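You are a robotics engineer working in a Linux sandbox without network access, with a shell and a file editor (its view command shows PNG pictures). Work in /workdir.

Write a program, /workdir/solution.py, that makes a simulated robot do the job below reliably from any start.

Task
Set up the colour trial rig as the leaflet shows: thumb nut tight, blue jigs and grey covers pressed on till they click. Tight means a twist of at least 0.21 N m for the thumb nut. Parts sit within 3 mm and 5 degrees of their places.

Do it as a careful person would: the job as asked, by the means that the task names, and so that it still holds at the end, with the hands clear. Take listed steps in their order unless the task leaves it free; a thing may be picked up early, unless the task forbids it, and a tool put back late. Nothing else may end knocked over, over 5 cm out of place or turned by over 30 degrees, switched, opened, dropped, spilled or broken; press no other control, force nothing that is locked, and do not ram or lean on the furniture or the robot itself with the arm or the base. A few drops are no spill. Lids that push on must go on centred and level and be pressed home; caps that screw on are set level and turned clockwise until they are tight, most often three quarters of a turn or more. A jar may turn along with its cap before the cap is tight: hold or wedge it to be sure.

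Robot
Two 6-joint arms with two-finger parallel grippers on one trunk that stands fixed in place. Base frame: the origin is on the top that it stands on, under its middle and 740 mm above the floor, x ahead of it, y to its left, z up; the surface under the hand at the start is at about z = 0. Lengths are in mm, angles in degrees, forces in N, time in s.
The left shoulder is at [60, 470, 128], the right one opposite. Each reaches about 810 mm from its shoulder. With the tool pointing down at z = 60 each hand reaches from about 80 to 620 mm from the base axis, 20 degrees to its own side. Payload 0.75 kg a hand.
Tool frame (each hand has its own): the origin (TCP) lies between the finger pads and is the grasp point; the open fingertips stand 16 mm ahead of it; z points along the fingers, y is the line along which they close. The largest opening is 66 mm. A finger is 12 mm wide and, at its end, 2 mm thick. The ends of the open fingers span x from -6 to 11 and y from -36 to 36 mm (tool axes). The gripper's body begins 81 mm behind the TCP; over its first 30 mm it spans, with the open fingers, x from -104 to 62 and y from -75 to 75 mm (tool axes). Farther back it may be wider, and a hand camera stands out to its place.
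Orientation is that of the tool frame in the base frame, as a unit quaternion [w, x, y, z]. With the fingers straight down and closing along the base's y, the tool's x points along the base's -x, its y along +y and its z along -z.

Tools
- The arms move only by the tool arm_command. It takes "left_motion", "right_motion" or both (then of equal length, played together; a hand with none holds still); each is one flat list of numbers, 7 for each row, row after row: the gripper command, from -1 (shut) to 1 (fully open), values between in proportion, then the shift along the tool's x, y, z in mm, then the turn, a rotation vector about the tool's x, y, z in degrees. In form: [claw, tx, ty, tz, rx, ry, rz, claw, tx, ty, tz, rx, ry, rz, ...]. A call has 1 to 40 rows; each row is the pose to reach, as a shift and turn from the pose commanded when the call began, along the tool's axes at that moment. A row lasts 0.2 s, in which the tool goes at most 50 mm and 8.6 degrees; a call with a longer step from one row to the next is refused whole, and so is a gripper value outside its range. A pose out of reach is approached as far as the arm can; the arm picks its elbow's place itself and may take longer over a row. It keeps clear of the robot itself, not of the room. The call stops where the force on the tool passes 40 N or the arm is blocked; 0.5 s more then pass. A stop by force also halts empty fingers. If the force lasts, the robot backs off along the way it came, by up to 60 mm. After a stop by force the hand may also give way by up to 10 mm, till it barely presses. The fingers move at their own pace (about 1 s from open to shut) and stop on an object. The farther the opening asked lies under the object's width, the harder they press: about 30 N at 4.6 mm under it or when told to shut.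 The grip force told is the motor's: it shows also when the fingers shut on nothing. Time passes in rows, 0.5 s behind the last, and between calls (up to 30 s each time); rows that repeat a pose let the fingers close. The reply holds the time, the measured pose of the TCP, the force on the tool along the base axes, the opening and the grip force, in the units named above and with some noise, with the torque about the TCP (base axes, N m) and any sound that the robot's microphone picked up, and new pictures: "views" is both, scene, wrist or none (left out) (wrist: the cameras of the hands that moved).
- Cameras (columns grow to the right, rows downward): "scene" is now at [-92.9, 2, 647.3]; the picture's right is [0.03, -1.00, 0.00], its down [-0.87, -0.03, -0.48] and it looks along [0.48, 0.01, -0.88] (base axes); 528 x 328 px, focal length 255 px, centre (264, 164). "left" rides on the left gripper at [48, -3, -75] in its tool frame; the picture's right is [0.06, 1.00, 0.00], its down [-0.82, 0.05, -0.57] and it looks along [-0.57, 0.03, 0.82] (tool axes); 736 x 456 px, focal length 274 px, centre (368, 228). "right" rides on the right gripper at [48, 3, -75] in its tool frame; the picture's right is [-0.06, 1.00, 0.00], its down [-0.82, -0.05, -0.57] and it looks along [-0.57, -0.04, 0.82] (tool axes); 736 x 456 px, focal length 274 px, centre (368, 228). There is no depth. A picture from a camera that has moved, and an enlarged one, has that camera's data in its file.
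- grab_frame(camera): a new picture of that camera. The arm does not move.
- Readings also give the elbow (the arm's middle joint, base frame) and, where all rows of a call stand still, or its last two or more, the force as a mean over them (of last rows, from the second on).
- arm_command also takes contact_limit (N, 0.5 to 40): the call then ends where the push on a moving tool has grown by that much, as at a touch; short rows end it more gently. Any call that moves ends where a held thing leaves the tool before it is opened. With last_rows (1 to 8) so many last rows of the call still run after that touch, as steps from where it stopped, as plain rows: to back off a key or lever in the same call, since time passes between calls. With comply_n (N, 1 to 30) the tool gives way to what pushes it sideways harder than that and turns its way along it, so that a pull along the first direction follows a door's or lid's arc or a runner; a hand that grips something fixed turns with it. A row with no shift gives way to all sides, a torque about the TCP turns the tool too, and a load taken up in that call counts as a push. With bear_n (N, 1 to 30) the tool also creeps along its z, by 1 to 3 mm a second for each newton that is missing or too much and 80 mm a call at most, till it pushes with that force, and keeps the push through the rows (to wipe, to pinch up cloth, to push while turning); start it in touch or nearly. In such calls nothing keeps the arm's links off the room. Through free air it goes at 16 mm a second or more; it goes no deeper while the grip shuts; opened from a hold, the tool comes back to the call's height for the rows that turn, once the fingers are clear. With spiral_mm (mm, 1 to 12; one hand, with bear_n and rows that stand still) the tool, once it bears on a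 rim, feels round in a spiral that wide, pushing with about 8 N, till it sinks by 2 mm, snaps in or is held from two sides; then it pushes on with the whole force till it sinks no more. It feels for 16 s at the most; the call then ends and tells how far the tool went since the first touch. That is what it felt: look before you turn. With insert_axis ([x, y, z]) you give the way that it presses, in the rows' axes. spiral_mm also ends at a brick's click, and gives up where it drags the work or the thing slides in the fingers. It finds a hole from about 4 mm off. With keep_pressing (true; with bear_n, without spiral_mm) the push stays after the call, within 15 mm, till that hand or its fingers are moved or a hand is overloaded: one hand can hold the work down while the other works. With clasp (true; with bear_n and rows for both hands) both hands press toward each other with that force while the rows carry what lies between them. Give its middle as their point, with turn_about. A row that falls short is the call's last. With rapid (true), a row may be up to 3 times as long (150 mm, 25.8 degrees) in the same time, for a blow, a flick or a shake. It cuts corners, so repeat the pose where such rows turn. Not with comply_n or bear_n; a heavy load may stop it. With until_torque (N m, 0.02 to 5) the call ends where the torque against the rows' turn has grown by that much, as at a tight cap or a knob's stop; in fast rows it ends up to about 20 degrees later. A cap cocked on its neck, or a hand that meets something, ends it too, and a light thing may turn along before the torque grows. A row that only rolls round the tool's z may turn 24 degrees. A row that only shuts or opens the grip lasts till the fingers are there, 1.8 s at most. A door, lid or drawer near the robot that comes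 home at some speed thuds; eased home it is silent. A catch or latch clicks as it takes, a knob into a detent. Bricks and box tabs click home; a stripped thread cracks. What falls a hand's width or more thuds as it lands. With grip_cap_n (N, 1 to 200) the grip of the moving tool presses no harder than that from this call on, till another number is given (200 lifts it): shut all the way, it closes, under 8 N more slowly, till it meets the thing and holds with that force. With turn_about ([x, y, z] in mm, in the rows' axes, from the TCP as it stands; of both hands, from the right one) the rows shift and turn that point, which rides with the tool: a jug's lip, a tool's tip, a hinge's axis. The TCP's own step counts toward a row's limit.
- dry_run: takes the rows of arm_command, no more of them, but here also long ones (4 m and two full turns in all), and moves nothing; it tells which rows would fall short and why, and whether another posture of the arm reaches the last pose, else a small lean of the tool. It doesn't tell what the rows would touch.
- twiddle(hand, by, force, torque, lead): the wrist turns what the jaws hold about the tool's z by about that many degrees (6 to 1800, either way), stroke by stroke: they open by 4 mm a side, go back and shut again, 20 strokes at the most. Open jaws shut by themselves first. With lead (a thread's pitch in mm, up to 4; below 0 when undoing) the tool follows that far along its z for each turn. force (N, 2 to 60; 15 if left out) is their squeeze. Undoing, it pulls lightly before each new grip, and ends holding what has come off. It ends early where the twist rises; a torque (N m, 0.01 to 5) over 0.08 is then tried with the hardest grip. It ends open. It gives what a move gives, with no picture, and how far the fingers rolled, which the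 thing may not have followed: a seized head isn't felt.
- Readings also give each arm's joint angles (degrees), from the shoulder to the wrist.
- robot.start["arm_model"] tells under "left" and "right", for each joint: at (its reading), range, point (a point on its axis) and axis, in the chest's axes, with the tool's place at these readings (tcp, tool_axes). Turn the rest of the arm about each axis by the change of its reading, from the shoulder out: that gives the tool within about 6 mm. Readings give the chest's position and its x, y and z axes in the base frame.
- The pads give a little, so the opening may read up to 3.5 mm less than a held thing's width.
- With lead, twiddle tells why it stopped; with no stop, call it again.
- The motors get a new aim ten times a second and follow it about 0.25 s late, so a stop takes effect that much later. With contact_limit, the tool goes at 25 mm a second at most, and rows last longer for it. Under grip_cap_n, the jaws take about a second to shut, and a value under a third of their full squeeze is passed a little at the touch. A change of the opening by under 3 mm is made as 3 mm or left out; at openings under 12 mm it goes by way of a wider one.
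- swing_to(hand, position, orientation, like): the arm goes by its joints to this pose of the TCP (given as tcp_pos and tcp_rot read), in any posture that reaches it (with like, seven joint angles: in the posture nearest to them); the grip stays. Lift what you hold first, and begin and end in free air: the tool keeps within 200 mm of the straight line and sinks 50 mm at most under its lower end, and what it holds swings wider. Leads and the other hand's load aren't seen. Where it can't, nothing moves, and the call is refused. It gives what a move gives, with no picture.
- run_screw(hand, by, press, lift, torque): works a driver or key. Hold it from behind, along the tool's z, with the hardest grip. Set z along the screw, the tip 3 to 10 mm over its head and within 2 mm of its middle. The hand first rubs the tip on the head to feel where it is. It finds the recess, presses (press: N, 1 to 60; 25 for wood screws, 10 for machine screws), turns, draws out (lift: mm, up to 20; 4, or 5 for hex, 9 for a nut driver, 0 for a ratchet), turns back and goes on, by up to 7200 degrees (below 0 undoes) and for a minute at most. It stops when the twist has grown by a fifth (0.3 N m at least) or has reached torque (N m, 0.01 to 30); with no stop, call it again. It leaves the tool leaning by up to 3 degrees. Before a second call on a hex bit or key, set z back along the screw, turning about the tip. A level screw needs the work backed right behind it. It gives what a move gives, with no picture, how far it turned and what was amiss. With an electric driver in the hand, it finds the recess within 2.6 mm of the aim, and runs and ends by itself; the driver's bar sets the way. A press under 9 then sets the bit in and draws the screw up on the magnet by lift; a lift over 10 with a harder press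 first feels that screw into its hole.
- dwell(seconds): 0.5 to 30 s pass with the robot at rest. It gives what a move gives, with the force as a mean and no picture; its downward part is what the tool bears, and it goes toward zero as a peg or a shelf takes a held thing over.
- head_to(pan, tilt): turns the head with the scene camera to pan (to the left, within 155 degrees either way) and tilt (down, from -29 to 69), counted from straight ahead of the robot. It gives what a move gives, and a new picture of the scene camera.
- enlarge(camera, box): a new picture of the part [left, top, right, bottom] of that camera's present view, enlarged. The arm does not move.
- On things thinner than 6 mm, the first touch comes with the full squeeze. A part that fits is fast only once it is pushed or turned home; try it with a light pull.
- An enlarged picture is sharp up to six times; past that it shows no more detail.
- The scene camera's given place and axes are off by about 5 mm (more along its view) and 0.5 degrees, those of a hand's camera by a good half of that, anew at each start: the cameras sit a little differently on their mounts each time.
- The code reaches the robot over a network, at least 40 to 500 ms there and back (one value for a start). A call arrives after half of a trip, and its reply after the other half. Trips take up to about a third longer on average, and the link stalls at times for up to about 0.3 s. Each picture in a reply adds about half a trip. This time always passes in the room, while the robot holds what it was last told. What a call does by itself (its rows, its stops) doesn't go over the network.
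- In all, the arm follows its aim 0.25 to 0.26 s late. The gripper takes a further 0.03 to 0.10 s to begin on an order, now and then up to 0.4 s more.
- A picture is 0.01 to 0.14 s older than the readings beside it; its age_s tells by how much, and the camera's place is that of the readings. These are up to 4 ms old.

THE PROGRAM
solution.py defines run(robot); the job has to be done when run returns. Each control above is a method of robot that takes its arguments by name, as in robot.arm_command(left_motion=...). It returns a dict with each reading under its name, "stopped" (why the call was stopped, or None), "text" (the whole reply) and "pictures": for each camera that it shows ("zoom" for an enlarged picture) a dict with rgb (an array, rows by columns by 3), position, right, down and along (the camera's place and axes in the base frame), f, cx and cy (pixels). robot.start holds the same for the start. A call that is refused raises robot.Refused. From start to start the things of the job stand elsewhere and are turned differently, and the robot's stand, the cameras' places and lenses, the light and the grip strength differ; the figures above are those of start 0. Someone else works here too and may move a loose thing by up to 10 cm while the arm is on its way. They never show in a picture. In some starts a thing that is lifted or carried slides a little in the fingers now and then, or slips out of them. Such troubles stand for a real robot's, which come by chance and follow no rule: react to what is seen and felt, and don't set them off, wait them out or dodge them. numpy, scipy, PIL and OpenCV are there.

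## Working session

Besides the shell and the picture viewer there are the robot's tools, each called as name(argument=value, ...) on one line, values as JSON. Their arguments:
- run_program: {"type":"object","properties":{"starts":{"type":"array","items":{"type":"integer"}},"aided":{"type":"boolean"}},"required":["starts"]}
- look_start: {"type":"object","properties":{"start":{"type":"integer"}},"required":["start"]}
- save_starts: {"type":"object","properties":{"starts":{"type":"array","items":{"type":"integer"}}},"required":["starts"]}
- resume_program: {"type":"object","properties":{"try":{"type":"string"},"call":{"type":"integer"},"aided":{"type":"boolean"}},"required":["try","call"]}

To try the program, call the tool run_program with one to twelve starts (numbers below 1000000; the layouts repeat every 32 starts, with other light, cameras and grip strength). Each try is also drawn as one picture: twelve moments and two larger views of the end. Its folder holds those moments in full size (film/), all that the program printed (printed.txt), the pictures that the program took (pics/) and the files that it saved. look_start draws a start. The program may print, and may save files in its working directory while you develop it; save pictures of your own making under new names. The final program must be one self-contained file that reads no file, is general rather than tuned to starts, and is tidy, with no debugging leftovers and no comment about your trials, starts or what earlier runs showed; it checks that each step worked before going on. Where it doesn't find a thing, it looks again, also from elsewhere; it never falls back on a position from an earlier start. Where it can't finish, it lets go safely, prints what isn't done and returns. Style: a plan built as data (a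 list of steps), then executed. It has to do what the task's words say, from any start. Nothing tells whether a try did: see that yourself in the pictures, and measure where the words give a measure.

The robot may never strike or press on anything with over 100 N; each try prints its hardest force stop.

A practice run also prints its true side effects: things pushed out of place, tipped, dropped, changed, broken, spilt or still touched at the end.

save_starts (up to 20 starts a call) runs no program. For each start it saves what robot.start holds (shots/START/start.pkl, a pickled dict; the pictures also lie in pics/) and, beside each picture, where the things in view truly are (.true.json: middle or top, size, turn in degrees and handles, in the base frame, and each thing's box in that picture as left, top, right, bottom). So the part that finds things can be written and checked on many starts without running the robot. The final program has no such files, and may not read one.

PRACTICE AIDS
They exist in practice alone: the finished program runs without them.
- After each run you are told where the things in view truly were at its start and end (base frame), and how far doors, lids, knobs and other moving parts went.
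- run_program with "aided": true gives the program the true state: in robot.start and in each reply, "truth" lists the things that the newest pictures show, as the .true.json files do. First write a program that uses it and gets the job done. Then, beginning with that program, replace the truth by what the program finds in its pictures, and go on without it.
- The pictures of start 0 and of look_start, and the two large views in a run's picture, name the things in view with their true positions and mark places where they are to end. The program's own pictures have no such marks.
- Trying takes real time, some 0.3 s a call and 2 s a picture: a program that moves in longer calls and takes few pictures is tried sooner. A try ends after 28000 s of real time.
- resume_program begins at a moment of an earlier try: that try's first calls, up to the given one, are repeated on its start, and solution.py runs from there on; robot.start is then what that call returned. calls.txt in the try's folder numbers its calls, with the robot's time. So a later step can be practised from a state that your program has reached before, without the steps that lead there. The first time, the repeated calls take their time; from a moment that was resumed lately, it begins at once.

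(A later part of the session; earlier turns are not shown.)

```bash
cd /workdir && cat src/d_vision.py src/e_arm.py src/f_calibration.py
```

```text
# --------------------------------------------------------------------------
# Pictures, and fitting shapes to their edges
# --------------------------------------------------------------------------


def camera_pose(picture):
    axes = np.c_[picture["right"], picture["down"], picture["along"]]
    return pose(Rotation.from_matrix(axes).as_matrix(), picture["position"])


class View:
    """A picture with the pose T of its camera; screens are (shape, pose) pairs that hide things."""

    def __init__(self, picture, T):
        self.rgb = np.ascontiguousarray(picture["rgb"][..., :3])
        self.f, self.c = float(picture["f"]), np.array([picture["cx"], picture["cy"]], float)
        self.size = np.array(self.rgb.shape[1::-1])
        self.T = T
        self.blocked = np.zeros(self.rgb.shape[:2], bool)
        self.screens = []
        self.smooth = cv2.GaussianBlur(self.rgb.astype(np.float32), (0, 0), 0.8)
        self.level = cv2.GaussianBlur(self.smooth.mean(2), (0, 0), 6) + 20

    @property
    def eye(self):
        return self.T[:3, 3]

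    def project(self, points):
        q = (np.asarray(points, float) - self.eye) @ self.T[:3, :3]
        return self.c + self.f * q[..., :2] / np.maximum(q[..., 2:], 1.0)

    def depth(self, points):
        return (np.asarray(points, float) - self.eye) @ self.T[:3, 2]

    def rays(self, pixels):
        d = (np.asarray(pixels, float) - self.c) / self.f
        return unit(np.concatenate([d, np.ones_like(d[..., :1])], -1) @ self.T[:3, :3].T)

    def on_level(self, pixels, z):
        d = self.rays(pixels)
        return self.eye + d * ((z - self.eye[2]) / np.minimum(d[..., 2:], -1e-3))

    def shows(self, pixels, border=2):
        ok = np.all((pixels > border) & (pixels < self.size - border), -1)
        i = np.clip(pixels, 0, self.size - 1).astype(int)
        return ok & ~self.blocked[i[..., 1], i[..., 0]]

    def sample(self, image, pixels):
        p = np.asarray(pixels, np.float32) - 0.5
        grid = p.reshape(-1, p.shape[-2], 2) if p.ndim > 2 else p[None]
        out = cv2.remap(image, grid, None, cv2.INTER_LINEAR, borderMode=cv2.BORDER_REPLICATE)
        return out.reshape(p.shape[:-1] + image.shape[2:])


def colour_of(rgb):
    """Logarithmic brightness, red over green and blue over green."""
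    r, g, b = cv2.split(np.log(cv2.GaussianBlur(rgb.astype(np.float32), (0, 0), 0.8) + 14))
    return cv2.merge([(r + g + b) / 3, r - g, b - g])


def outline(shape, T, view, spacing, others=()):
    """Points of the shape's visible edges (its own frame), their normals in the picture,
    and the materials on their inner and outer sides."""
    eye = apply(inv(T), view.eye)
    loops = []
    for solid in shape.solids:
        world = apply(T, solid.points)
        if view.depth(world).min() > 8:
            order = cv2.convexHull(view.project(world).astype(np.float32), returnPoints=False)[:, 0]
            loops.append((solid.points[np.r_[order, order[0]]], solid))
    loops += [(curve, None) for curve in shape.curves if view.depth(apply(T, curve)).min() > 8]
    points, normals, owners = [], [], []
    for line, solid in loops:
        uv = view.project(apply(T, line))
        run = np.r_[0, np.cumsum(np.linalg.norm(np.diff(uv, axis=0), axis=1))]
        at = np.arange(spacing / 2, min(run[-1], 4000), spacing)
        k = np.clip(np.searchsorted(run, at) - 1, 0, len(line) - 2)
        part = ((at - run[k]) / np.maximum(run[k + 1] - run[k], 1e-9))[:, None]
        along = unit(uv[k + 1] - uv[k])
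        points.append(line[k] * (1 - part) + line[k + 1] * part)
        normals.append(np.c_[along[:, 1], -along[:, 0]])
        owners += [solid.tag if solid else "curve"] * len(at)
    if not owners:
        return np.zeros((0, 3)), np.zeros((0, 2)), np.zeros(0, str), np.zeros(0, str)
    points, normals, owners = np.vstack(points), np.vstack(normals), np.array(owners)
    uv = view.project(apply(T, points))
    keep = view.shows(uv)
    points, normals, owners, uv = points[keep], normals[keep], owners[keep], uv[keep]
    distance = np.linalg.norm(points - eye, axis=1)
    beside = view.rays(uv + normals * (0.25 * view.f / distance)[:, None])
    reach, met = shape.entry(T, view.eye, beside)
    behind = np.where(np.isfinite(reach), np.array([s.tag for s in shape.solids] + [""])[met], "")
    seam = (reach < distance + 1.5) & (behind == owners)
    keep = (reach > distance - 1.5) & ~seam
    for other, place in list(others) + view.screens:
        keep &= other.entry(place, view.eye, beside)[0] > distance - 1.5
    return points[keep], normals[keep], owners[keep], behind[keep]


CONTRAST = np.array([[1 / 3, 2, 0], [1 / 3, -2, -2], [1 / 3, 0, 2]], np.float32)


def edge_profiles(view, uv, normals, reach):
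    """The colour step at each pixel along the normals, from -reach to reach."""
    steps = np.arange(-reach - 1, reach + 2)
    pixels = uv[:, None] + steps[None, :, None] * normals[:, None]
    colours = view.sample(view.smooth, pixels) @ CONTRAST
    clear = view.shows(pixels, 1)
    gain = (clear[:, 2:] & clear[:, :-2]) / view.sample(view.level, pixels[:, 1:-1])
    return (colours[:, 2:] - colours[:, :-2]) * gain[..., None]


def nearest_edges(strength, spread):
    """For each profile the offset and strength of its likeliest edge."""
    reach = strength.shape[1] // 2
    offsets = np.arange(1 - reach, reach)
    left, mid, right = strength[:, :-2], strength[:, 1:-1], strength[:, 2:]
    merit = np.where((mid >= left) & (mid > right), mid / (mid + 0.25), 0) * np.exp(-0.5 * (offsets / spread) ** 2)
    k = merit.argmax(1)
    rows = np.arange(len(k))
    a, b, c = left[rows, k], mid[rows, k], right[rows, k]
    fine = np.clip(0.5 * (a - c) / np.minimum(a - 2 * b + c, -1e-6), -0.5, 0.5)
    return offsets[k] + fine, np.where(merit[rows, k] > 0, b, 0)


def pixel_jacobian(view, world, normals, frame):
    """How far edge points move along their normals for a twist (mm, degrees) given in a frame."""
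    q = (world - view.eye) @ view.T[:3, :3]
    g = np.c_[normals, -(normals * q[:, :2]).sum(1) / q[:, 2]] * (view.f / q[:, 2:])
    g = g @ view.T[:3, :3].T @ frame[:3, :3]
    return np.c_[g, np.radians(np.cross(apply(inv(frame), world), g))]


class Fit:
    """A pose found in pictures: support is the share of its outline that lies on edges."""

    def __init__(self, T, support, count, information):
        self.T, self.support, self.count, self.information = T, support, count, information


def fit(shape, start, views, sigma, reaches=(10, 6, 4, 3, 3), others=(), frame=None):
    """Refines a pose. sigma bounds the shift and turn away from the start, in a frame or else at the shape's middle."""
    frame = shift(*apply(start, shape.centre)) if frame is None else frame
    own = inv(frame) @ start
    to_frame = np.kron(np.eye(2), own[:3, :3])
    to_frame[:3, 3:] = np.radians(np.cross(own[:3, 3], own[:3, :3].T)).T
    stiffness = to_frame.T @ np.diag(1 / np.square(sigma)) @ to_frame + np.diag([0] * 5 + [1e4 * shape.round])
    T, information, hits = start, np.zeros((6, 6)), np.zeros(0)
    for reach in reaches:
        rows, gaps, weights = [], [], []
        for view in views:
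            points, normals, inner, outer = outline(shape, T, view, 4.0, others)
            if len(points) == 0:
                continue
            world = apply(T, points)
            steps = edge_profiles(view, view.project(world), normals, reach)
            gap, strength = nearest_edges(np.linalg.norm(steps, axis=2), 0.6 * reach)
            rows.append(pixel_jacobian(view, world, normals, T))
            gaps.append(gap)
            weights.append(np.clip((strength - 0.03) / 0.12, 0, 1))
        if not rows:
            return Fit(T, 0.0, 0, np.zeros((6, 6)))
        J, gap, weight = np.vstack(rows), np.concatenate(gaps), np.concatenate(weights)
        away, step = to_twist(inv(start) @ T), np.zeros(6)
        for scale in np.geomspace(0.6 * reach, max(0.15 * reach, 0.6), 6):
            w = weight / (1 + ((gap - J @ step) / scale) ** 2) ** 2
            information = J.T @ (J * w[:, None]) / 2
            step = np.linalg.solve(information + stiffness, J.T @ (w * gap) / 2 - stiffness @ away)
        T = T @ from_twist(step)
        hits = weight * (np.abs(gap - J @ step) < 1.3)
    return Fit(T, float(hits.mean()), len(hits), information)


def best_offset(shape, T, view, reach, others=()):
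    """The shift in pixels that lays the shape's outline best on the picture's edges."""
    points, normals, _, _ = outline(shape, T, view, 5.0, others)
    if len(points) < 10:
        return np.zeros(2)
    uv = view.project(apply(T, points))
    steps = np.clip(np.linalg.norm(edge_profiles(view, uv, normals, int(1.5 * reach) + 1), axis=2), 0, 0.25)
    steps = ndimage.gaussian_filter1d(steps, 1.5, axis=1)
    grid = np.mgrid[-reach:reach + 1, -reach:reach + 1].reshape(2, -1).T
    k = np.rint(grid @ normals.T).astype(int) + steps.shape[1] // 2
    return grid[steps[np.arange(len(uv)), k].sum(1).argmax()].astype(float)


# --------------------------------------------------------------------------
# The arms
# --------------------------------------------------------------------------

JOINT_LOW = np.array([-175, -104, 2, -175, -105, -175.0])
JOINT_HIGH = np.array([175, 70, 178, 175, 126, 175.0])
JOINT_STIFFNESS = np.array([43, 265, 227, 10.4, 37, 10.4])  # N m per radian
JOINT_PLAY = np.array([0.12, 1.1, 0.39, 0.11, 0.15, 0.135])  # half the dead band of friction, degrees
UPPER_ARM, FOREARM, WRIST_TO_TCP = (59.55, 0, 300), 300, 199.7
FULL_OPENING = 66.0


class Trouble(Exception):
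    """A step did not go as meant."""


class Stopped(Trouble):
    """The robot ended a move before its last row."""


class Arm:
    """One arm: its kinematics, its calibration and moves that allow for its friction."""

    def __init__(self, robot, name):
        self.robot, self.name = robot, name
        self.side = 1 if name == "right" else -1
        self.shoulder = np.array([60.0, -470.0 * self.side, 128.0])
        self.offsets, self.stand, self.clicks = np.zeros(6), np.zeros(3), 0
        self.read(robot.start)
        self.mount = inv(self.tool(self.joints)) @ camera_pose(robot.start["pictures"][name])
        self.given_mount = self.mount
        self.command = self.tool(self.joints)
        self.sag = np.zeros(6)
        self.doubt = np.diag(np.square(np.r_[3, 3, 3, 1, 1, 1, 0.05, 0.3, 0.3, 0.15, 0.15, 0.1]))
        self.opening = FULL_OPENING
        self.calibrated = False
        self.load = None

    # Kinematics

    def frames(self, q):
        s = self.side
        waist = shift(*(self.shoulder + self.stand)) @ rz(s * q[0])
        shoulder = waist @ ry(q[1])
        elbow = shoulder @ shift(*UPPER_ARM) @ ry(q[2])
        forearm = elbow @ shift(z=FOREARM) @ rz(s * q[3])
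        wrist = forearm @ ry(q[4])
        return waist, shoulder, elbow, forearm, wrist, wrist @ rz(s * q[5]) @ shift(z=WRIST_TO_TCP)

    def tool(self, q):
        return self.frames(q)[-1]

    def jacobian(self, q):
        """The TCP's shift (mm) and turn (degrees), in base axes, for a degree of each joint."""
        frames, s = self.frames(q), self.side
        axes = np.array([F[:3, k] * sign for F, k, sign in zip(frames, (2, 1, 1, 2, 1, 2), (s, 1, 1, s, 1, s))])
        levers = frames[-1][:3, 3] - np.array([F[:3, 3] for F in frames])
        return np.vstack([np.radians(np.cross(axes, levers)).T, axes.T])

    def solve(self, T, margin=4.0):
        """The joint angles for a tool pose, or None where it is out of comfortable reach."""
        w = T[:3, 3] - T[:3, 2] * WRIST_TO_TCP - self.shoulder - self.stand
        upper, crank = np.linalg.norm(UPPER_ARM), np.arctan2(UPPER_ARM[0], UPPER_ARM[2])
        cosine = (w @ w - upper ** 2 - FOREARM ** 2) / (2 * upper * FOREARM)
        if abs(cosine) > np.cos(np.radians(3 * margin)) or np.hypot(w[0], w[1]) < 20 * margin:
            return None
        bend = np.arccos(cosine)
        lean = np.arctan2(np.hypot(w[0], w[1]), w[2]) - np.arctan2(FOREARM * np.sin(bend), upper + FOREARM * cosine)
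        waist, lift, elbow = heading(w), np.degrees(lean - crank), np.degrees(bend + crank)
        M = (rz(waist) @ ry(lift + elbow))[:3, :3].T @ T[:3, :3]
        q = np.array([self.side * waist, lift, elbow, self.side * heading(M[:, 2]), angle_between(M[:, 2], UP),
                      self.side * heading((-M[2, 0], M[2, 1]))])
        inside = np.all((q > JOINT_LOW + margin) & (q < JOINT_HIGH - margin)) and q[4] > 4 * margin
        return q if inside else None

    def posture(self, T):
        q = self.solve(T, 0.5)
        if q is None:
            raise Trouble("the %s arm cannot reach" % self.name)
        return q

    # Readings

    def read(self, reply):
        name = self.name
        q = np.delete(reply[name + "_joint angles"], 2)
        w, x, y, z = reply[name + "_tcp_rot"]
        T, J = self.tool(q), self.jacobian(q) / np.array([0.12, 0.12, 0.12, 0.08, 0.08, 0.08])[:, None]
        turn = Rotation.from_quat([x, y, z, w]) * Rotation.from_matrix(T[:3, :3]).inv()
        gap = np.r_[(reply[name + "_tcp_pos"] + self.stand - T[:3, 3]) / 0.12, turn.as_rotvec(degrees=True) / 0.08]
        self.joints = q + np.linalg.solve(J.T @ J + np.eye(6) / 0.04 ** 2, J.T @ gap)
        self.width = reply[name + "_gripper_width"]
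        self.squeeze = reply[name + "_grasp_force"]
        self.force = np.array(reply.get(name + "_mean force", reply[name + "_wrist_force"]))
        self.moment = np.array(reply[name + "_moment"])
        self.reply = reply
        self.listen(reply)

    def listen(self, reply):
        self.clicks += any(sound in str(reply.get("heard")) for sound in ("snap", "click"))

    @property
    def q(self):
        return self.joints + self.offsets

    @property
    def pose(self):
        return self.tool(self.q)

    # Motion

    def send(self, aims, opening=None, **options):
        """Plays a list of poses as rows."""
        self.opening = self.opening if opening is None else float(np.clip(opening, 0, FULL_OPENING))
        poses = []
        for last, aim in zip([self.command] + aims, aims):
            step = to_twist(inv(last) @ aim)
            count = int(max(np.linalg.norm(step[:3]) / 46, np.linalg.norm(step[3:]) / 8.2)) + 1
            poses += [last @ from_twist(step * (k + 1) / count) for k in range(count)]
        for first in range(0, len(poses), 40):
            part, origin = poses[first:first + 40], inv(self.command)
            rows = [[2 * self.opening / FULL_OPENING - 1, *to_twist(origin @ T)] for T in part]
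            self.read(self.robot.arm_command(**{self.name + "_motion": np.ravel(rows).tolist()}, **options))
            if self.reply["stopped"] or "out of reach" in self.reply["text"]:
                self.lose_track(5)
                raise Stopped("the %s arm stopped: %s" % (self.name, self.reply["stopped"] or "out of reach"))
            self.command = part[-1]
            self.blur(0.37, 0.12)

    def lever(self):
        """How a twist about the shoulder shows at the commanded TCP."""
        A = np.eye(6)
        A[:3, 3:] = np.radians(np.cross(np.eye(3), self.command[:3, 3] - self.shoulder)).T
        return A

    def blur(self, mm, degrees):
        spread = np.linalg.inv(self.lever()) * np.repeat((mm, degrees), 3)
        self.doubt[:6, :6] += spread @ spread.T

    def lose_track(self, mm):
        """The robot has changed its command by itself, to about one that holds the tool where it is."""
        self.command = self.tool(self.joints - self.droop(self.q) + self.sag)
        self.doubt[:6, :], self.doubt[:, :6] = 0, 0
        self.blur(mm, mm / 6)

    def learn(self, goal, lead, travel):
        """A Kalman step: a miss is put down to the command having drifted, and to the joints' sag."""
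        self.doubt[6:, 6:] += np.diag(np.square(min(travel, 60) * np.array([0, 0.6, 0.6, 0.6, 0.6, 0.2]) / 1000))
        H = np.c_[np.linalg.solve(self.jacobian(self.joints), self.lever()), -np.eye(6)]
        noise = 0.04 + self.dead_band(goal) * np.where(np.abs(lead) == 1, 0.03, 0.8)
        gain = self.doubt @ H.T @ np.linalg.inv(H @ self.doubt @ H.T + np.diag(noise ** 2))
        change = gain @ (self.q - goal)
        self.doubt -= gain @ H @ self.doubt
        self.command = about(self.shoulder, from_twist(change[:6])) @ self.command
        self.sag += change[6:]

    def dead_band(self, q):
        """How far each joint's aim has to lead before it moves; the shoulder's grows with its load."""
        upper, fore = np.radians(q[1]), np.radians(q[1] + q[2])
        load = 0.66 * np.sin(upper) + 0.115 * np.cos(upper) + 0.355 * np.sin(fore)
        return JOINT_PLAY * [1, max(abs(load), 0.25), 1, 1, 1, 1]

    def droop(self, q):
        """How far the weight of the arm bends each joint away from its aim."""
        upper, fore, T = np.radians(q[1]), np.radians(q[1] + q[2]), self.tool(q)
        by_hand, by_camera = np.cross(T[:3, [2, 0]].T, -UP) @ self.jacobian(q)[3:]
        by_arm = (0, 0.97 * np.sin(upper) + 0.12 * np.cos(upper) + 0.47 * np.sin(fore), 0.35 * np.sin(fore), 0, 0, 0)
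        return by_arm + by_hand * (0, 0.1, 0.07, 0.41, -0.3, 0) - by_camera * (0, 0, 0, 0.1, 0, 0.2)

    def follow(self, path, opening=None, free=True, push=(0, 0, 0), rest=1, **options):
        """Goes through true joint angles, aiming past each by the friction and by a wanted push."""
        trail, aims = [self.q] * 3 + list(path), []
        for q, earlier in zip(path, trail):
            load = np.degrees(np.degrees(self.jacobian(q)[:3].T) @ push / 1000 / JOINT_STIFFNESS)
            lead = np.clip((load if np.any(push) else q - earlier) / 0.04, -1, 1)
            aims.append(self.tool(q - self.offsets - self.droop(q) + self.sag + self.dead_band(q) * lead + load))
        self.send(aims + aims[-1:] * rest, opening, **options)
        if free:
            self.learn(path[-1], lead, np.abs(path[-1] - trail[0])[1:5].max())

    def line(self, T, step=25.0):
        """Joint angles along the straight way to T, slowing down at the end."""
        start = self.pose
        twist = to_twist(inv(start) @ T)
        rows = max(np.linalg.norm(twist[:3]) / step, np.linalg.norm(twist[3:]) / 7)
        path = [self.posture(start @ from_twist(twist * share)) for share in eased(rows)]
        if np.abs(np.diff([self.q] + path, axis=0)).max() > 40:
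            raise Trouble("the %s wrist cannot follow" % self.name)
        return path

    def glide(self, T, step=25.0, **options):
        self.follow(self.line(T, step), **options)

    def sweep(self, stops, **options):
        """Goes by the joints through a list of postures."""
        path, last = [], self.q
        for q in stops:
            along = [self.tool(p) for p in np.linspace(last, q, 9)]
            steps = np.array([to_twist(inv(a) @ b) for a, b in zip(along, along[1:])])
            rows = 8 * max(np.linalg.norm(steps[:, :3], axis=1).max() / 40, np.linalg.norm(steps[:, 3:], axis=1).max() / 7.5)
            path += [last + (q - last) * share for share in eased(rows)]
            last = q
        self.follow(path, **options)

    def settle(self, T, across, along, tries=4):
        """Corrects the tool's place by the readings, till it is within so many mm across and along the vertical."""
        for _ in range(tries):
            error = self.pose[:3, 3] - T[:3, 3]
            if np.hypot(*error[:2]) < across and abs(error[2]) < along:
                return
            self.glide(T)

    def set_opening(self, opening, most=200):
        self.send([self.command] * 3, opening, grip_cap_n=most)

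    def limbs(self):
        """The arm's bulk, as (shape, pose) pairs."""
        frames = self.frames(self.q)
        return [(LIMB, frames[1]), (LIMB, frames[2]), (PALM, frames[-1])]

    def picture(self):
        reply = self.robot.grab_frame(camera=self.name)
        self.listen(reply)
        return reply["pictures"][self.name]

    def holds(self):
        """Whether the load is still between the fingers."""
        self.read(self.robot.dwell(seconds=0.5))
        return self.load is not None and self.width > self.load.origin.grasp.width - 7


def eased(rows):
    """Shares of a way of so many rows, with shorter steps at both ends."""
    if rows < 0.15:
        return np.ones(1)
    count = int(np.ceil(rows))
    steps = np.r_[[0.5] * (count > 1), np.ones(max(count - 1, 1)), 0.45, 0.12]
    return np.cumsum(steps) / steps.sum()


# --------------------------------------------------------------------------
# Hand cameras, and calibration of the arms by what they see
# --------------------------------------------------------------------------

GAZE = unit([-0.36, 0, 0.93])  # a line of sight in the tool's axes that the fingers leave free


def hand_view(arm, picture):
    """The picture of a hand camera, with the fingers masked."""
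    view = View(picture, arm.pose @ arm.mount)
    mask = np.zeros(view.blocked.shape, np.uint8)
    for finger in finger_points(arm.width):
        edges = np.vstack([np.linspace(a, b, 8) for a in finger for b in finger])
        world = apply(arm.pose, edges)
        pixels = view.project(world[view.depth(world) > 15]).astype(np.int32)
        cv2.fillConvexPoly(mask, cv2.convexHull(pixels), 1)
    grow = int((4 if arm.calibrated else 12) * view.f / 274) * 2 + 1
    view.blocked = cv2.dilate(mask, np.ones((grow, grow), np.uint8)) > 0
    return view


def gazing(arm, target, distance, azimuth, tilt, roll):
    """The tool pose that looks at a point from a side, with the camera rolled about its line of sight."""
    T = rz(azimuth) @ ry(tilt) @ rz(roll) @ DOWN @ swing(GAZE, UP)
    return shift(*(target - apply(T, arm.mount[:3, 3] + GAZE * distance))) @ T


def seek_landmark(shape, T, view, reach):
    """Finds a large shape although the camera may be turned by some degrees."""
    fits = []
    for roll in (0, -3.5, 3.5) if reach > 20 else (0,):
        guess = about(view.eye, from_twist(np.r_[0, 0, 0, view.T[:3, 2] * roll])) @ T
        middle = view.project(apply(guess, shape.centre))
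        moved = middle + best_offset(shape, guess, view, reach)
        guess = about(view.eye, swing(view.rays(middle), view.rays(moved))) @ guess
        fits.append(fit(shape, guess, [view], [15, 15, 15, 5, 5, 5], (12, 10, 8, 6, 4, 3, 3)))
    return max(fits, key=lambda found: found.support)


class Sighting:
    """A thing's pose as a hand camera saw it."""

    def __init__(self, arm, joints, thing, view, found):
        self.arm, self.joints, self.thing = arm, joints, thing
        self.seen = inv(view.T) @ found.T
        spread = np.linalg.inv(found.information + np.eye(6) * 1e-4) + np.diag([0.3] * 3 + [0.1] * 3) ** 2
        self.whiten = np.linalg.cholesky(np.linalg.inv(spread)).T

    def misfit(self, offsets, mount, stand, T):
        tool = shift(*(stand - self.arm.stand)) @ self.arm.tool(self.joints + offsets)
        return self.whiten @ to_twist(inv(tool @ mount @ self.seen) @ T)


def adjust(arms, sightings):
    """Finds the joint offsets, the cameras' mounts and the landmarks' poses that explain the sightings."""
    things = list(dict.fromkeys(s.thing for s in sightings))
    sigma = np.r_[np.tile([1.5, 1, 1, 3, 3, 3, 2.2, 2.2, 2.2, 0.2, 0.2, 0.2, 4, 4, 0.5], len(arms)),
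                  np.tile([5, 5, 0.4, 0.08, 0.08, 1], len(things))]

    def unpack(x):
        per_arm, per_thing = x[:15 * len(arms)].reshape(-1, 15), x[15 * len(arms):].reshape(-1, 6)
        return ({arm: (v[:6], arm.given_mount @ from_twist(v[6:12]), v[12:]) for arm, v in zip(arms, per_arm)},
                {thing: thing.surveyed @ from_twist(v) for thing, v in zip(things, per_thing)})

    def misfits(x):
        settings, poses = unpack(x)
        return np.array([s.misfit(*settings[s.arm], poses[s.thing]) for s in sightings])

    x, weights = np.zeros(len(sigma)), np.ones(len(sightings))
    for turn in range(7):
        now = misfits(x)
        if turn < 3:
            J = np.array([(misfits(x + step) - now).ravel() / 0.01 for step in np.eye(len(x)) * 0.01]).T
        if turn > 0:
            weights = 1 / (1 + np.square(now).sum(1) / 25)
        w = np.repeat(weights, 6)
        x -= np.linalg.solve(J.T @ (J * w[:, None]) + np.diag(sigma ** -2.0), J.T @ (w * now.ravel()) + x / sigma ** 2)
    settings, poses = unpack(x)
    result = np.linalg.norm(misfits(x), axis=1)
    for arm, setting in settings.items():
        arm.offsets, arm.mount, arm.stand = setting
    for thing, T in poses.items():
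        thing.T = T
    return result
```

```bash
cd /workdir && cat src/g_planning.py src/h_survey.py
```

```text
# --------------------------------------------------------------------------
# Room to move: obstacles, routes and the choice of grasps
# --------------------------------------------------------------------------

JOINT_REACH = np.array([9, 9, 8, 4, 4, 2])  # about how far the hand goes for a degree of each joint
TIGHT, ROOMY = 1.5, 14.0  # the clearance wanted at the work, and on the way


class Thing:
    def __init__(self, kind, T, merit=0.0):
        self.kind, self.shape, self.merit = kind, kind.shape, merit
        self.T = self.surveyed = T
        self.seat = None
        self.seen_close = False
        self.failures = collections.Counter()

    @property
    def loose(self):
        return self.seat is None and self.kind in PARTS

    @property
    def middle(self):
        return apply(self.T, self.shape.centre)

    @property
    def cloud(self):
        return apply(self.T, self.shape.cloud)


class Load:
    """A thing in the hand; grip is its pose in the tool's frame, and origin the stance in which it was taken."""

    def __init__(self, thing, grip, origin=None):
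        self.thing, self.shape, self.grip, self.origin = thing, thing.shape, grip, origin


class Obstacles:
    """The table top and a cloud of points to keep away from."""

    def __init__(self, clouds):
        points = np.vstack(clouds)
        self.points = points[np.argsort(points[:, 1])]
        self.y = self.points[:, 1].copy()

    def around(self, points, T, reach):
        """The lowest of some points at pose T, and the obstacles near them, in their own frame."""
        world = apply(T, points)
        low, high = world.min(0) - reach, world.max(0) + reach
        slab = self.points[slice(*np.searchsorted(self.y, (low[1], high[1])))]
        slab = slab[slab[:, 2] > low[2]]
        return low[2] + reach, apply(inv(T), slab[(slab[:, 0] > low[0]) & (slab[:, 0] < high[0])])

    def gap(self, shape, T, reach):
        height, near = self.around(shape.points, T, reach)
        return min(height, shape.gap(near, reach))

    def clearance(self, arm, q, opening, load=None, reach=ROOMY):
        """The room round the fingers and their load; the bulkier parts of the arm need some more."""
        frames = arm.frames(q)
        T = frames[-1]
        height, near = self.around(np.vstack(finger_points(opening)), T, reach)
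        near[:, 1] = np.abs(near[:, 1]) - opening / 2
        return min(height, FINGER.gap(near, reach), self.gap(PALM, T, reach + 5) - 5,
                   self.gap(LIMB, frames[2], reach + 5) - 5,
                   self.gap(load.shape, T @ load.grip, reach) if load else reach)


def raised(arm, q, height):
    """A posture with the tool higher, and nearer to the shoulder where the reach calls for it."""
    T = arm.tool(q)
    inward = unit((arm.shoulder - T[:3, 3]) * (1, 1, 0))
    for pull in (0, 0.3, 0.6, 1, -0.5) if height else ():
        higher = arm.solve(shift(*(height * (UP + pull * inward))) @ T, 2)
        if higher is not None and np.abs(higher - q).max() < 50:
            return higher
    return q


def route(arm, goal, obstacles, opening, margin=ROOMY):
    """Postures to pass on the way to a goal: over the things on the table, and no higher than needed."""
    start = arm.q

    def room(q):
        return obstacles.clearance(arm, q, opening, arm.load, margin)

    def underside(q):
        load = [apply(arm.load.grip, arm.load.shape.points)] if arm.load else []
        return apply(arm.tool(q), np.vstack([*finger_points(opening), PALM.points] + load))[:, 2].min()

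    def free(a, b, least):
        shares = np.linspace(0, 1, int(np.abs(b - a) @ JOINT_REACH / 25) + 3)[1:]
        return all(room(a + (b - a) * share) >= least for share in np.random.default_rng(0).permutation(shares))

    leaving, arriving = min(room(start), margin) - 2, min(room(goal), margin) - 2
    near = np.linalg.norm(arm.tool(start)[:3, 3] - arm.tool(goal)[:3, 3]) < 80
    if near and free(start, goal, min(leaving, arriving)):
        return [goal]
    for level in (100, 130, 165, 205, 250):
        first, last = (raised(arm, q, max(level - underside(q), 0)) for q in (start, goal))
        if free(start, first, leaving) and free(last, goal, arriving) and free(first, last, margin - 2):
            return [first, last, goal]
    way = explore(start, goal, lambda a, b: free(a, b, min(leaving, arriving)))
    if way is None:
        raise Trouble("no free way for the %s arm" % arm.name)
    return way


def explore(start, goal, free):
    """Grows trees of free moves from both ends till they meet. Returns the shortened way, or None."""
    rng, trees = np.random.default_rng(0), ([[start]], [[goal]])

    def nearest(tree, q):
        return min(tree, key=lambda branch: np.abs(branch[-1] - q) @ JOINT_REACH)

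    for turn in range(1200):
        aim = start + (goal - start) * rng.uniform(-0.1, 1.1, 6) + rng.normal((0, -15, 0, 0, 0, 0), (14, 14, 18, 18, 18, 18))
        aim = np.clip(aim, np.r_[JOINT_LOW[:4] + 5, 20, -170], JOINT_HIGH - 5)
        branch = nearest(trees[turn % 2], aim)
        q = branch[-1] + (aim - branch[-1]) * min(1, 200 / (np.abs(aim - branch[-1]) @ JOINT_REACH))
        if free(branch[-1], q):
            trees[turn % 2].append(branch + [q])
            other = nearest(trees[1 - turn % 2], q)
            if free(q, other[-1]):
                way, short = (branch + [q] + other[::-1])[::1 - turn % 2 * 2], []
                while len(way) > 1:
                    way = way[next(k for k in range(len(way) - 1, 0, -1) if k == 1 or free(way[0], way[k])):]
                    short.append(way[0])
                return short
    return None


def strain(q):
    """What speaks against a posture: a stretched elbow, and a wrist near its limits."""
    return (max(0, 55 - q[2]) / 10 + max(0, q[2] - 155) / 10 + abs(q[3]) / 50 + (q[5] / 130) ** 2
            + max(0, q[4] - 112) / 10 + max(0, 35 - q[4]) / 10)


class Stance:
    """The hand at a thing: where it grips, and where it hovers empty and loaded."""

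    def __init__(self, arm, grasp, place, opening, empty, loaded, cost):
        self.arm, self.grasp, self.place, self.opening = arm, grasp, place, opening
        self.empty, self.loaded, self.cost = empty, loaded, cost

    def way(self, hover):
        """The shift from the grip to a hover."""
        return self.arm.tool(hover)[:3, 3] - (self.place @ self.grasp.T)[:3, 3]


def stance(arm, thing, grasp, place, obstacles, lift=0.0, limit=np.inf):
    """Plans a grasp of a thing at a place, which it has to leave straight up by lift. None if there is no room."""
    T = place @ grasp.T
    q = arm.solve(T)
    if q is None or strain(q) >= limit:
        return None
    gaps = {grasp.width + spare: obstacles.clearance(arm, q, grasp.width + spare, reach=6) for spare in (14, 8)}
    opening = max(gaps, key=lambda width: min(gaps[width], 3) + width / 100)
    if gaps[opening] < TIGHT:
        return None
    itself, load = Obstacles([apply(place, thing.shape.cloud)]), Load(thing, inv(grasp.T))

    def hover(direction, least, clear):
        for distance in range(15, 170, 15):
            there = arm.solve(shift(*(direction * distance)) @ T, 3)
            if there is None or np.abs(there - q).max() > 50 or obstacles.clearance(arm, there, opening, reach=2) < TIGHT:
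                return None
            if distance >= least and clear(there) >= ROOMY - 2:
                return there
        return None

    empty = hover(-T[:3, 2], 60, lambda there: min(o.clearance(arm, there, opening) for o in (obstacles, itself)))
    if empty is None:
        return None
    inward = unit((arm.shoulder - T[:3, 3]) * (1, 1, 0))
    for slant in (0, 0.35) if lift == 0 and place[2, 3] < 45 else (0,):
        loaded = q if lift is None else hover(unit(UP + slant * inward), lift + 15,
                                              lambda there: obstacles.clearance(arm, there, grasp.width, load))
        if loaded is not None:
            cost = max(strain(q), strain(loaded)) + (6 - gaps[opening]) / 3 + (opening < grasp.width + 10) / 2
            return Stance(arm, grasp, place, opening, empty, loaded, cost + 6 * slant)
    return None


def best_stance(arm, thing, grasp, places, obstacles, lift=0.0, limit=np.inf):
    """The cheapest stance at any of some (pose, cost) places."""
    hand = apply(grasp.T, np.vstack([*finger_points(grasp.width + 8), PALM.points]))
    rows = np.array([place[2] for place, _ in places])
    upright = (rows[:, :3] @ grasp.T[:3, 2] < -0.25) & ((hand @ rows[:, :3].T).min(0) + rows[:, 3] > TIGHT)
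    postures = [(arm.solve(place @ grasp.T), place, cost) for (place, cost), ok in zip(places, upright) if ok and cost < limit]
    best = None
    for _, place, cost in sorted((p for p in postures if p[0] is not None), key=lambda p: strain(p[0]) + p[2]):
        found = stance(arm, thing, grasp, place, obstacles, lift, limit - cost)
        if found and found.cost + cost < limit:
            found.cost += cost
            best, limit = found, found.cost
    return best


def alike(kind, T):
    """The poses in which a thing looks as it does at T, at no cost."""
    return [(T @ rz(yaw), 0.0) for yaw in kind.turns]


EASY = {True: 7.5, False: 14.0}  # the most that a good move costs, to the rig or to the table
Move = collections.namedtuple("Move", "thing pick put cost final")


class Destination:
    """Some (pose, cost) places for a thing; it remembers the best stance there for each arm and grasp."""

    def __init__(self, thing, places, obstacles, lift=0.0, final=False):
        self.thing, self.obstacles, self.final = thing, obstacles, final
        self.grasps = sorted((g for g in thing.kind.grasps if places and not (final and g.rough)), key=lambda g: g.cost)
        self.stance = functools.cache(lambda arm, grasp: best_stance(arm, thing, grasp, places, obstacles, lift))

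    def move(self, arms, T, limit=np.inf):
        """The best move that brings the thing here from pose T, or None."""
        thing, best = self.thing, None
        for grasp, arm in itertools.product(self.grasps, arms):
            cost = grasp.cost + 1.5 * thing.failures[arm, grasp]
            pick = cost < limit and best_stance(arm, thing, grasp, alike(thing.kind, T), self.obstacles, 0, limit - cost)
            put = pick and self.stance(arm, grasp)
            if put and cost + pick.cost + put.cost < limit:
                limit = cost + pick.cost + put.cost
                best = Move(thing, pick, put, limit, self.final)
        return best


def free_spots(thing, obstacles, rig):
    """A few roomy points of the table, near both the thing and the rig, with their costs."""
    x, y = rig.T[:2, 3]
    spots = np.mgrid[130:500:20, y - 390:y + 390:20].reshape(2, -1).T
    room = cKDTree(obstacles.points[:, :2]).query(spots)[0] - thing.shape.radius
    cost = np.maximum(60 - room, 0) / 15 + np.linalg.norm(spots - thing.middle[:2], axis=1) / 300
    cost += np.linalg.norm(spots - (x - 80, y), axis=1) / 200
    hidden = (spots[:, 0] > x) & (np.abs(spots[:, 1] - y) < 190)
    chosen = []
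    for k in np.argsort(cost):
        if room[k] > 8 and not hidden[k] and all(np.linalg.norm(spots[k] - spots[j]) > 110 for j in chosen):
            chosen.append(k)
    return [(spots[k], cost[k]) for k in chosen[:5]]


def releases(thing, spots, tilts, leans=(0, 12, -12, 22, -22)):
    """Poses at some spots from which the thing, let go, comes to lie with one of the tilts."""
    shape = thing.shape
    lies = [(toppled(tilt + lean, shape) @ rz(spin), abs(lean) / 10)
            for tilt in tilts for lean in leans for spin in ((90, -90) if shape.round else (0,))]
    return [(shift(*spot) @ rz(yaw) @ T, cost + extra) for spot, cost in spots
            for yaw in range(0, 360, 30) for T, extra in lies]


def righting(thing, spots, obstacles):
    """The destination at which a thing comes to lie in a handier way than now."""
    tilts = thing.kind.tilts
    return Destination(thing, releases(thing, spots, tilts[:tilts.index(thing.kind.lie(thing.T))]), obstacles)


def restaging(arms, thing, spots, obstacles, onward):
    """The destination at which a thing lies as it does now, but can go on to one of the onward destinations."""
    places, known = [], {}
    for place, cost in releases(thing, spots, [thing.kind.lie(thing.T)], (0,)):
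        key = tuple(np.r_[place[:2, 3], 10 * place[:3, 2], 10 * place[:3, 0] * (not thing.shape.round)].round())
        if key not in known:
            known[key] = next(filter(None, (d.move(arms, place, EASY[d.final]) for d in onward)), None)
        if known[key]:
            places.append((place, cost + known[key].cost))
    return Destination(thing, places, obstacles)


def lying_over(thing, T, others):
    """Those of the others that a thing at pose T would meet when it is lifted."""
    raised = [inv(shift(z=height) @ T) for height in range(4, 120, 4)]
    near = [t for t in others if t is not thing
            and np.linalg.norm((t.middle - apply(T, thing.shape.centre))[:2]) < t.shape.radius + thing.shape.radius]
    return [t for t in near if t.middle[2] > T[2, 3] - 15
            and any(thing.shape.gap(apply(back, t.cloud), 0) < -(1 if thing.kind is SHIELD else 2.5) for back in raised)]
# --------------------------------------------------------------------------
# Finding things: a picture is laid flat on the table and matched by colour
# --------------------------------------------------------------------------

CELL = 2.0
GRID = np.stack(np.meshgrid(np.arange(-60, 780, CELL), np.arange(-900, 760, CELL), [0.0], indexing="ij"), -1)[:, :, 0]
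BENCH = (GRID[..., 1] > -740) & (GRID[..., 1] < 560)
FAR_EDGE = 196  # of the table, from the foot of the leaflet
BLACK, ORANGE = (-3, -0.55, 0, 0.35, 0, 0.22), (-1.2, 0.6, 0.2, 0.9, -0.25, 0.45)
PALETTE = {  # ranges of brightness, red over green and blue over green, counted from the table's
    "table": [(-0.9, 0.45, -0.06, 0.035, -0.06, 0.04)],
    "base": [(-1.2, -0.25, -0.2, -0.025, 0.06, 0.24)],
    "paper": [(-0.25, 0.8, 0.07, 0.17, -0.02, 0.075)],
    "white": [(0, 0.8, 0.07, 0.32, -0.02, 0.07)],
    "steel": [(-0.55, 0.8, 0.035, 0.15, 0.025, 0.12)],
    "cover": [(-0.7, 0.7, 0, 0.17, 0.085, 0.2)],
    "red": [(-1.8, 0.2, 0.8, 2.2, -0.1, 0.35)],
    "yellow": [(-1.6, 0.4, 0.12, 0.55, -2, -0.3)],
    "brass": [(-1.8, -0.2, 0.12, 0.55, -1.3, -0.2)],
    "jig": [(-1.2, 0.4, -0.3, 0.3, 0.24, 0.7), ORANGE],
    "stem": [BLACK, ORANGE],
    "black": [BLACK],
}
ZOOM = 4
TILES = [[132 * i, 41 + 82 * j, 132 * i + 132, 123 + 82 * j] for j in range(3) for i in range(4)]


def stitched(overview, tiles):
    """One sharp picture from an overview and enlarged parts of it, in the overview's colours."""
    rgb = cv2.resize(overview["rgb"], None, fx=ZOOM, fy=ZOOM, interpolation=cv2.INTER_CUBIC)
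    for (left, top, right, bottom), tile in zip(TILES, tiles):
        coarse = overview["rgb"][top:bottom, left:right].astype(np.float32)
        small = cv2.resize(tile["rgb"], coarse.shape[1::-1], interpolation=cv2.INTER_AREA).astype(np.float32)
        ratio = (cv2.GaussianBlur(coarse, (0, 0), 9) + 8) / (cv2.GaussianBlur(small, (0, 0), 9) + 8)
        size = ((right - left) * ZOOM, (bottom - top) * ZOOM)
        sharp = (cv2.resize(tile["rgb"], size, interpolation=cv2.INTER_AREA) + 8.0) * cv2.resize(ratio, size) - 8
        rgb[top * ZOOM:bottom * ZOOM, left * ZOOM:right * ZOOM] = np.clip(sharp, 0, 255)
    return dict(overview, rgb=rgb, **{key: overview[key] * ZOOM for key in ("f", "cx", "cy")})


def grown(mask, mm):
    size = 2 * int(round(mm / CELL)) + 1
    return cv2.dilate(mask.astype(np.uint8), cv2.getStructuringElement(cv2.MORPH_ELLIPSE, (size, size))) > 0


def window(image, corner, size):
    """A part of a map, with zeros where it reaches over the map's edge."""
    out = np.zeros(size, np.float32)
    low, high = np.clip(corner, 0, image.shape), np.clip(corner + size, 0, image.shape)
    if np.all(high > low):
        a, b = low - corner, high - corner
        out[a[0]:b[0], a[1]:b[1]] = image[low[0]:high[0], low[1]:high[1]]
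    return out


class Overhead:
    """A view laid flat on the table: where each material's colour shows, and what is accounted for."""

    def __init__(self, view, known=()):
        self.view = view
        pixels = view.project(GRID)
        self.edge = next((t.T[0, 3] + FAR_EDGE for t in known if t.kind is LEAFLET), 730)
        self.open = view.shows(pixels) & (view.depth(GRID) > 20) & (GRID[..., 0] < self.edge - 4)
        for shape, T in view.screens:
            self.open &= ~grown(self.painted(shape, T) > 0, 6)
        colours = view.sample(colour_of(view.rgb), pixels)
        bare = self.open & BENCH & (GRID[..., 0] > 60)
        for thing in known:
            bare &= self.painted(thing.shape, thing.T) == 0
        colours -= self.table_colour(colours[bare if bare.any() else BENCH])
        self.maps = {tag: np.any([cv2.inRange(colours, r[::2], r[1::2]) for r in ranges], 0) & self.open
                     for tag, ranges in PALETTE.items()}
        self.odd = self.open & ~self.maps["table"]
        for thing in known:
            self.account_for(thing)

    @staticmethod
    def table_colour(colours):
        """The commonest greenish colour."""
        colours = colours[::max(len(colours) // 3000, 1)]
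        green = colours[colours[:, 1] <= np.percentile(colours[:, 1], 70)]
        crowd = cKDTree(green[:, 1:]).query_ball_point(green[:, 1:], 0.02, return_length=True)
        return np.median(green[np.abs(green[:, 1:] - green[crowd.argmax(), 1:]).max(1) < 0.04], 0)

    def cast(self, points):
        """The map cells (row, column) on which points show."""
        eye = self.view.eye
        flat = eye[:2] + (points[..., :2] - eye[:2]) * eye[2] / np.maximum(eye[2] - points[..., 2:], 0.12 * eye[2])
        return (flat - GRID[0, 0, :2]) / CELL

    def painted(self, shape, T, corner=(0, 0), size=GRID.shape[:2]):
        """For each cell the number of the shape's solid that shows there, or 0."""
        image = np.zeros(size, np.uint8)
        eye = apply(inv(T), self.view.eye)
        for k in np.argsort([-np.linalg.norm(s.centre - eye) for s in shape.solids]):
            cells = (self.cast(apply(T, shape.solids[k].points)) - corner)[:, ::-1]
            hull = cv2.convexHull(cells.astype(np.float32))[:, 0]
            hull -= 0.45 * unit(hull - hull.mean(0))
            cv2.fillConvexPoly(image, np.rint(hull * 16).astype(np.int32), int(k) + 1, shift=4)
        return image

    def account_for(self, thing):
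        """Takes a thing's own colours off the maps; what lies on top of it stays."""
        image, tags = self.painted(thing.shape, thing.T), [s.tag for s in thing.shape.solids]
        near = grown(image > 0, 4)
        own = np.zeros_like(near)
        for tag in set(tags):
            own |= self.maps[tag] & grown(np.isin(image, 1 + np.flatnonzero(np.array(tags) == tag)), 4)
        own = near & grown(own, 2) if thing.kind is not LEAFLET else near
        self.maps = {tag: image & ~own for tag, image in self.maps.items()}
        self.odd &= ~own

    def evidence(self, kind):
        """For each of a kind's materials, and for its surroundings, what each cell says for or against it."""
        against = -0.4 * self.odd - self.maps["table"]
        layers = {s.tag: np.where(self.maps[s.tag], 1, against) for s in kind.shape.solids}
        layers["around"] = -0.7 * self.maps[kind.colour]
        layers["decides"] = self.odd | self.maps["table"]
        return {name: layer.astype(np.float32) for name, layer in layers.items()}

    def match(self, kind, T, reach, evidence):
        """Slides a thing over the map by up to reach. Returns the best score (1 at most) and pose."""
        cells = np.clip(self.cast(apply(T, kind.shape.points)), -20, np.array(GRID.shape[:2]) + 20)
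        corner = np.floor(cells.min(0)).astype(int) - 5
        size, slack = np.ceil(cells.max(0)).astype(int) + 6 - corner, int(reach / CELL)
        image, tags = self.painted(kind.shape, T, corner, size), np.array([""] + [s.tag for s in kind.shape.solids])

        def total(name, mask):
            return cv2.matchTemplate(window(evidence[name], corner - slack, size + 2 * slack),
                                     mask.astype(np.float32), cv2.TM_CCORR)

        scores = sum(total(tag, (tags == tag)[image]) for tag in set(tags[1:]))
        scores += total("around", grown(image > 0, 8) & ~grown(image > 0, 2))
        scores /= 0.7 * total("decides", image > 0) + 0.3 * np.count_nonzero(image) + 1
        best = np.unravel_index(scores.argmax(), scores.shape)
        eye, middle = self.view.eye, apply(T, kind.shape.centre)
        return scores[best], shift(*(np.array(best) - slack) * CELL * (1 - middle[2] / eye[2])) @ T

    def refutes(self, thing):
        """Whether the view shows that a thing is not at its place."""
        image = self.painted(thing.shape, thing.T) > 0
        return np.count_nonzero(image & self.maps["table"]) > 0.25 * np.count_nonzero(image)

    def seeds(self, kind, region):
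        """Points of the table on which the kind's colour shows."""
        spread = kind.shape.radius / 4 / CELL
        density = cv2.GaussianBlur((self.maps[kind.colour] & region).astype(np.float32), (0, 0), spread)
        peaks = (density == ndimage.maximum_filter(density, int(2 * spread) * 2 + 1)) & (density > 0.12)
        chosen = []
        for point in GRID[peaks][np.argsort(-density[peaks])][:400]:
            if all(np.linalg.norm(point - other) > 0.6 * kind.shape.radius for other in chosen):
                chosen.append(point)
        return chosen[:30]

    def guesses(self, kind, region, tilts):
        """Likely poses of things of a kind, as (score, pose): a few for each seed and way of lying."""
        evidence, eye, radius, found = self.evidence(kind), self.view.eye, kind.shape.radius, []

        def best(T, yaws, reach):
            middle = apply(T, kind.shape.centre)
            return max((self.match(kind, about(middle, rz(yaw)) @ T, reach, evidence) for yaw in yaws),
                       key=lambda option: option[0])

        for seed, tilt in itertools.product(self.seeds(kind, region), tilts):
            T = toppled(tilt, kind.shape)
            T = shift(*(seed + (eye - seed) * apply(T, kind.shape.centre)[2] / eye[2])[:2]) @ T
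            step = 2.5 if kind in FIXTURES else 15
            yaws = np.arange(-10, 11, step) if kind in FIXTURES else np.arange(0, 360 / (1 if tilt % 180 else len(kind.turns)), step)
            score, T = best(T, yaws, 0.7 * radius + 8)
            for turn in (0, 180) if kind is COVER and tilt else (0,):
                T = about(apply(T, kind.shape.centre), rz(turn)) @ T
                for _ in range(4 if kind in FIXTURES else 2):
                    score, T = best(T, (0, -step / 3, step / 3) if len(yaws) > 1 else (0,), radius / 6 + 2)
                if score > 0.2 and not any(np.all(np.abs(to_twist(inv(T) @ other)) < 4) for _, other in found):
                    found.append((score, T))
        return found

    def clutter(self, things):
        """Points on whatever else may stand on the table, as high as its outline in the picture allows."""
        odd = self.odd & ~self.maps["yellow"] & (GRID[..., 0] < self.edge - 20)
        for thing in things:
            odd &= ~grown(self.painted(thing.shape, thing.T) > 0, 24)
        odd = cv2.morphologyEx(odd.astype(np.uint8), cv2.MORPH_OPEN, np.ones((3, 3), np.uint8))
        points, columns = GRID[::3, ::3][odd[::3, ::3] > 0], []
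        odd = grown(odd, 4)
        for height in range(0, 170, 8):
            cells = np.rint(self.cast(points + height * UP)).astype(int)
            points = points[odd[tuple(np.clip(cells, 0, np.array(odd.shape) - 1).T)]]
            columns.append(points + (height + 4) * UP)
        return np.vstack(columns)


FLAT, LOOSE = (5, 5, 0.5, 0.4, 0.4, 8), (6, 6, 5, 7, 7, 8)


def lifted(shape, T, eye, supports):
    """The pose drawn toward the eye till the shape no longer sinks into the table or other things."""
    middle = apply(T, shape.centre)
    for height in range(0, 90, 2):
        there = shift(*(eye - middle) * height / (eye[2] - middle[2])) @ T
        points = apply(there, shape.cloud[::4])
        if points[:, 2].min() > -1.5 and all(other.gap(apply(inv(place), points), 0) > -3.6 for other, place in supports):
            return there
    return T


def fitted(kind, T, view, things):
    """Fits a guess to the picture's edges: as it would lie on the table, or else leaning on other things."""
    shape, middle = kind.shape, apply(T, kind.shape.centre)
    reach = int(np.clip(7 * view.f / np.linalg.norm(middle - view.eye), 7, 16))
    reaches = (reach, int(0.7 * reach), 5, 4, 3, 3)
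    near = [(t.shape, t.T) for t in things if np.linalg.norm(t.middle - middle) < t.shape.radius + shape.radius + 60]
    best = fit(shape, T, [view], FLAT, reaches, near)
    if kind in FIXTURES or best.support > 0.93 or all(s.gap(apply(inv(P) @ T, shape.cloud), 9) > 8 for s, P in near):
        return best
    for _ in range(2):
        leaning = fit(shape, lifted(shape, T, view.eye, near), [view], LOOSE, reaches, near)
        T = leaning.T
    return leaning if leaning.support > best.support + 0.04 and apply(T, shape.points)[:, 2].min() > -3 else best


def find(flat, wanted, known, region=BENCH, upset=(), hints=()):
    """Finds up to wanted[kind] things beside the known ones. Only kinds in upset may lie in unusual ways."""
    view, found = flat.view, []
    queue = [(2, None, thing.kind, thing.T) for thing in hints]
    queue += [(0.5 + score / 2, None, kind, T) for kind in wanted if wanted[kind]
              for score, T in flat.guesses(kind, region, kind.tilts if kind in upset else kind.usual)]
    evidence = functools.lru_cache(None)(lambda kind, count: flat.evidence(kind))
    while queue:
        queue.sort(key=lambda entry: entry[0])
        merit, rated, kind, T = queue.pop()
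        if merit < (0.5 if kind in FIXTURES else 0.6):
            break
        if sum(t.kind is kind for t in found) == wanted[kind]:
            continue
        if rated == len(found):
            found.append(Thing(kind, T, merit))
            flat.account_for(found[-1])
        elif flat.match(kind, T, 8, evidence(kind, len(found)))[0] > 0.2:
            result = fitted(kind, T, view, known + found)
            score = flat.match(kind, result.T, 2, evidence(kind, len(found)))[0]
            unusual = kind.lie(result.T) not in kind.usual + kind.tilts[:1]
            if score > 0.2:
                queue.append((0.4 * score + 0.6 * result.support - 0.04 * unusual, len(found), kind, result.T))
    return found
```

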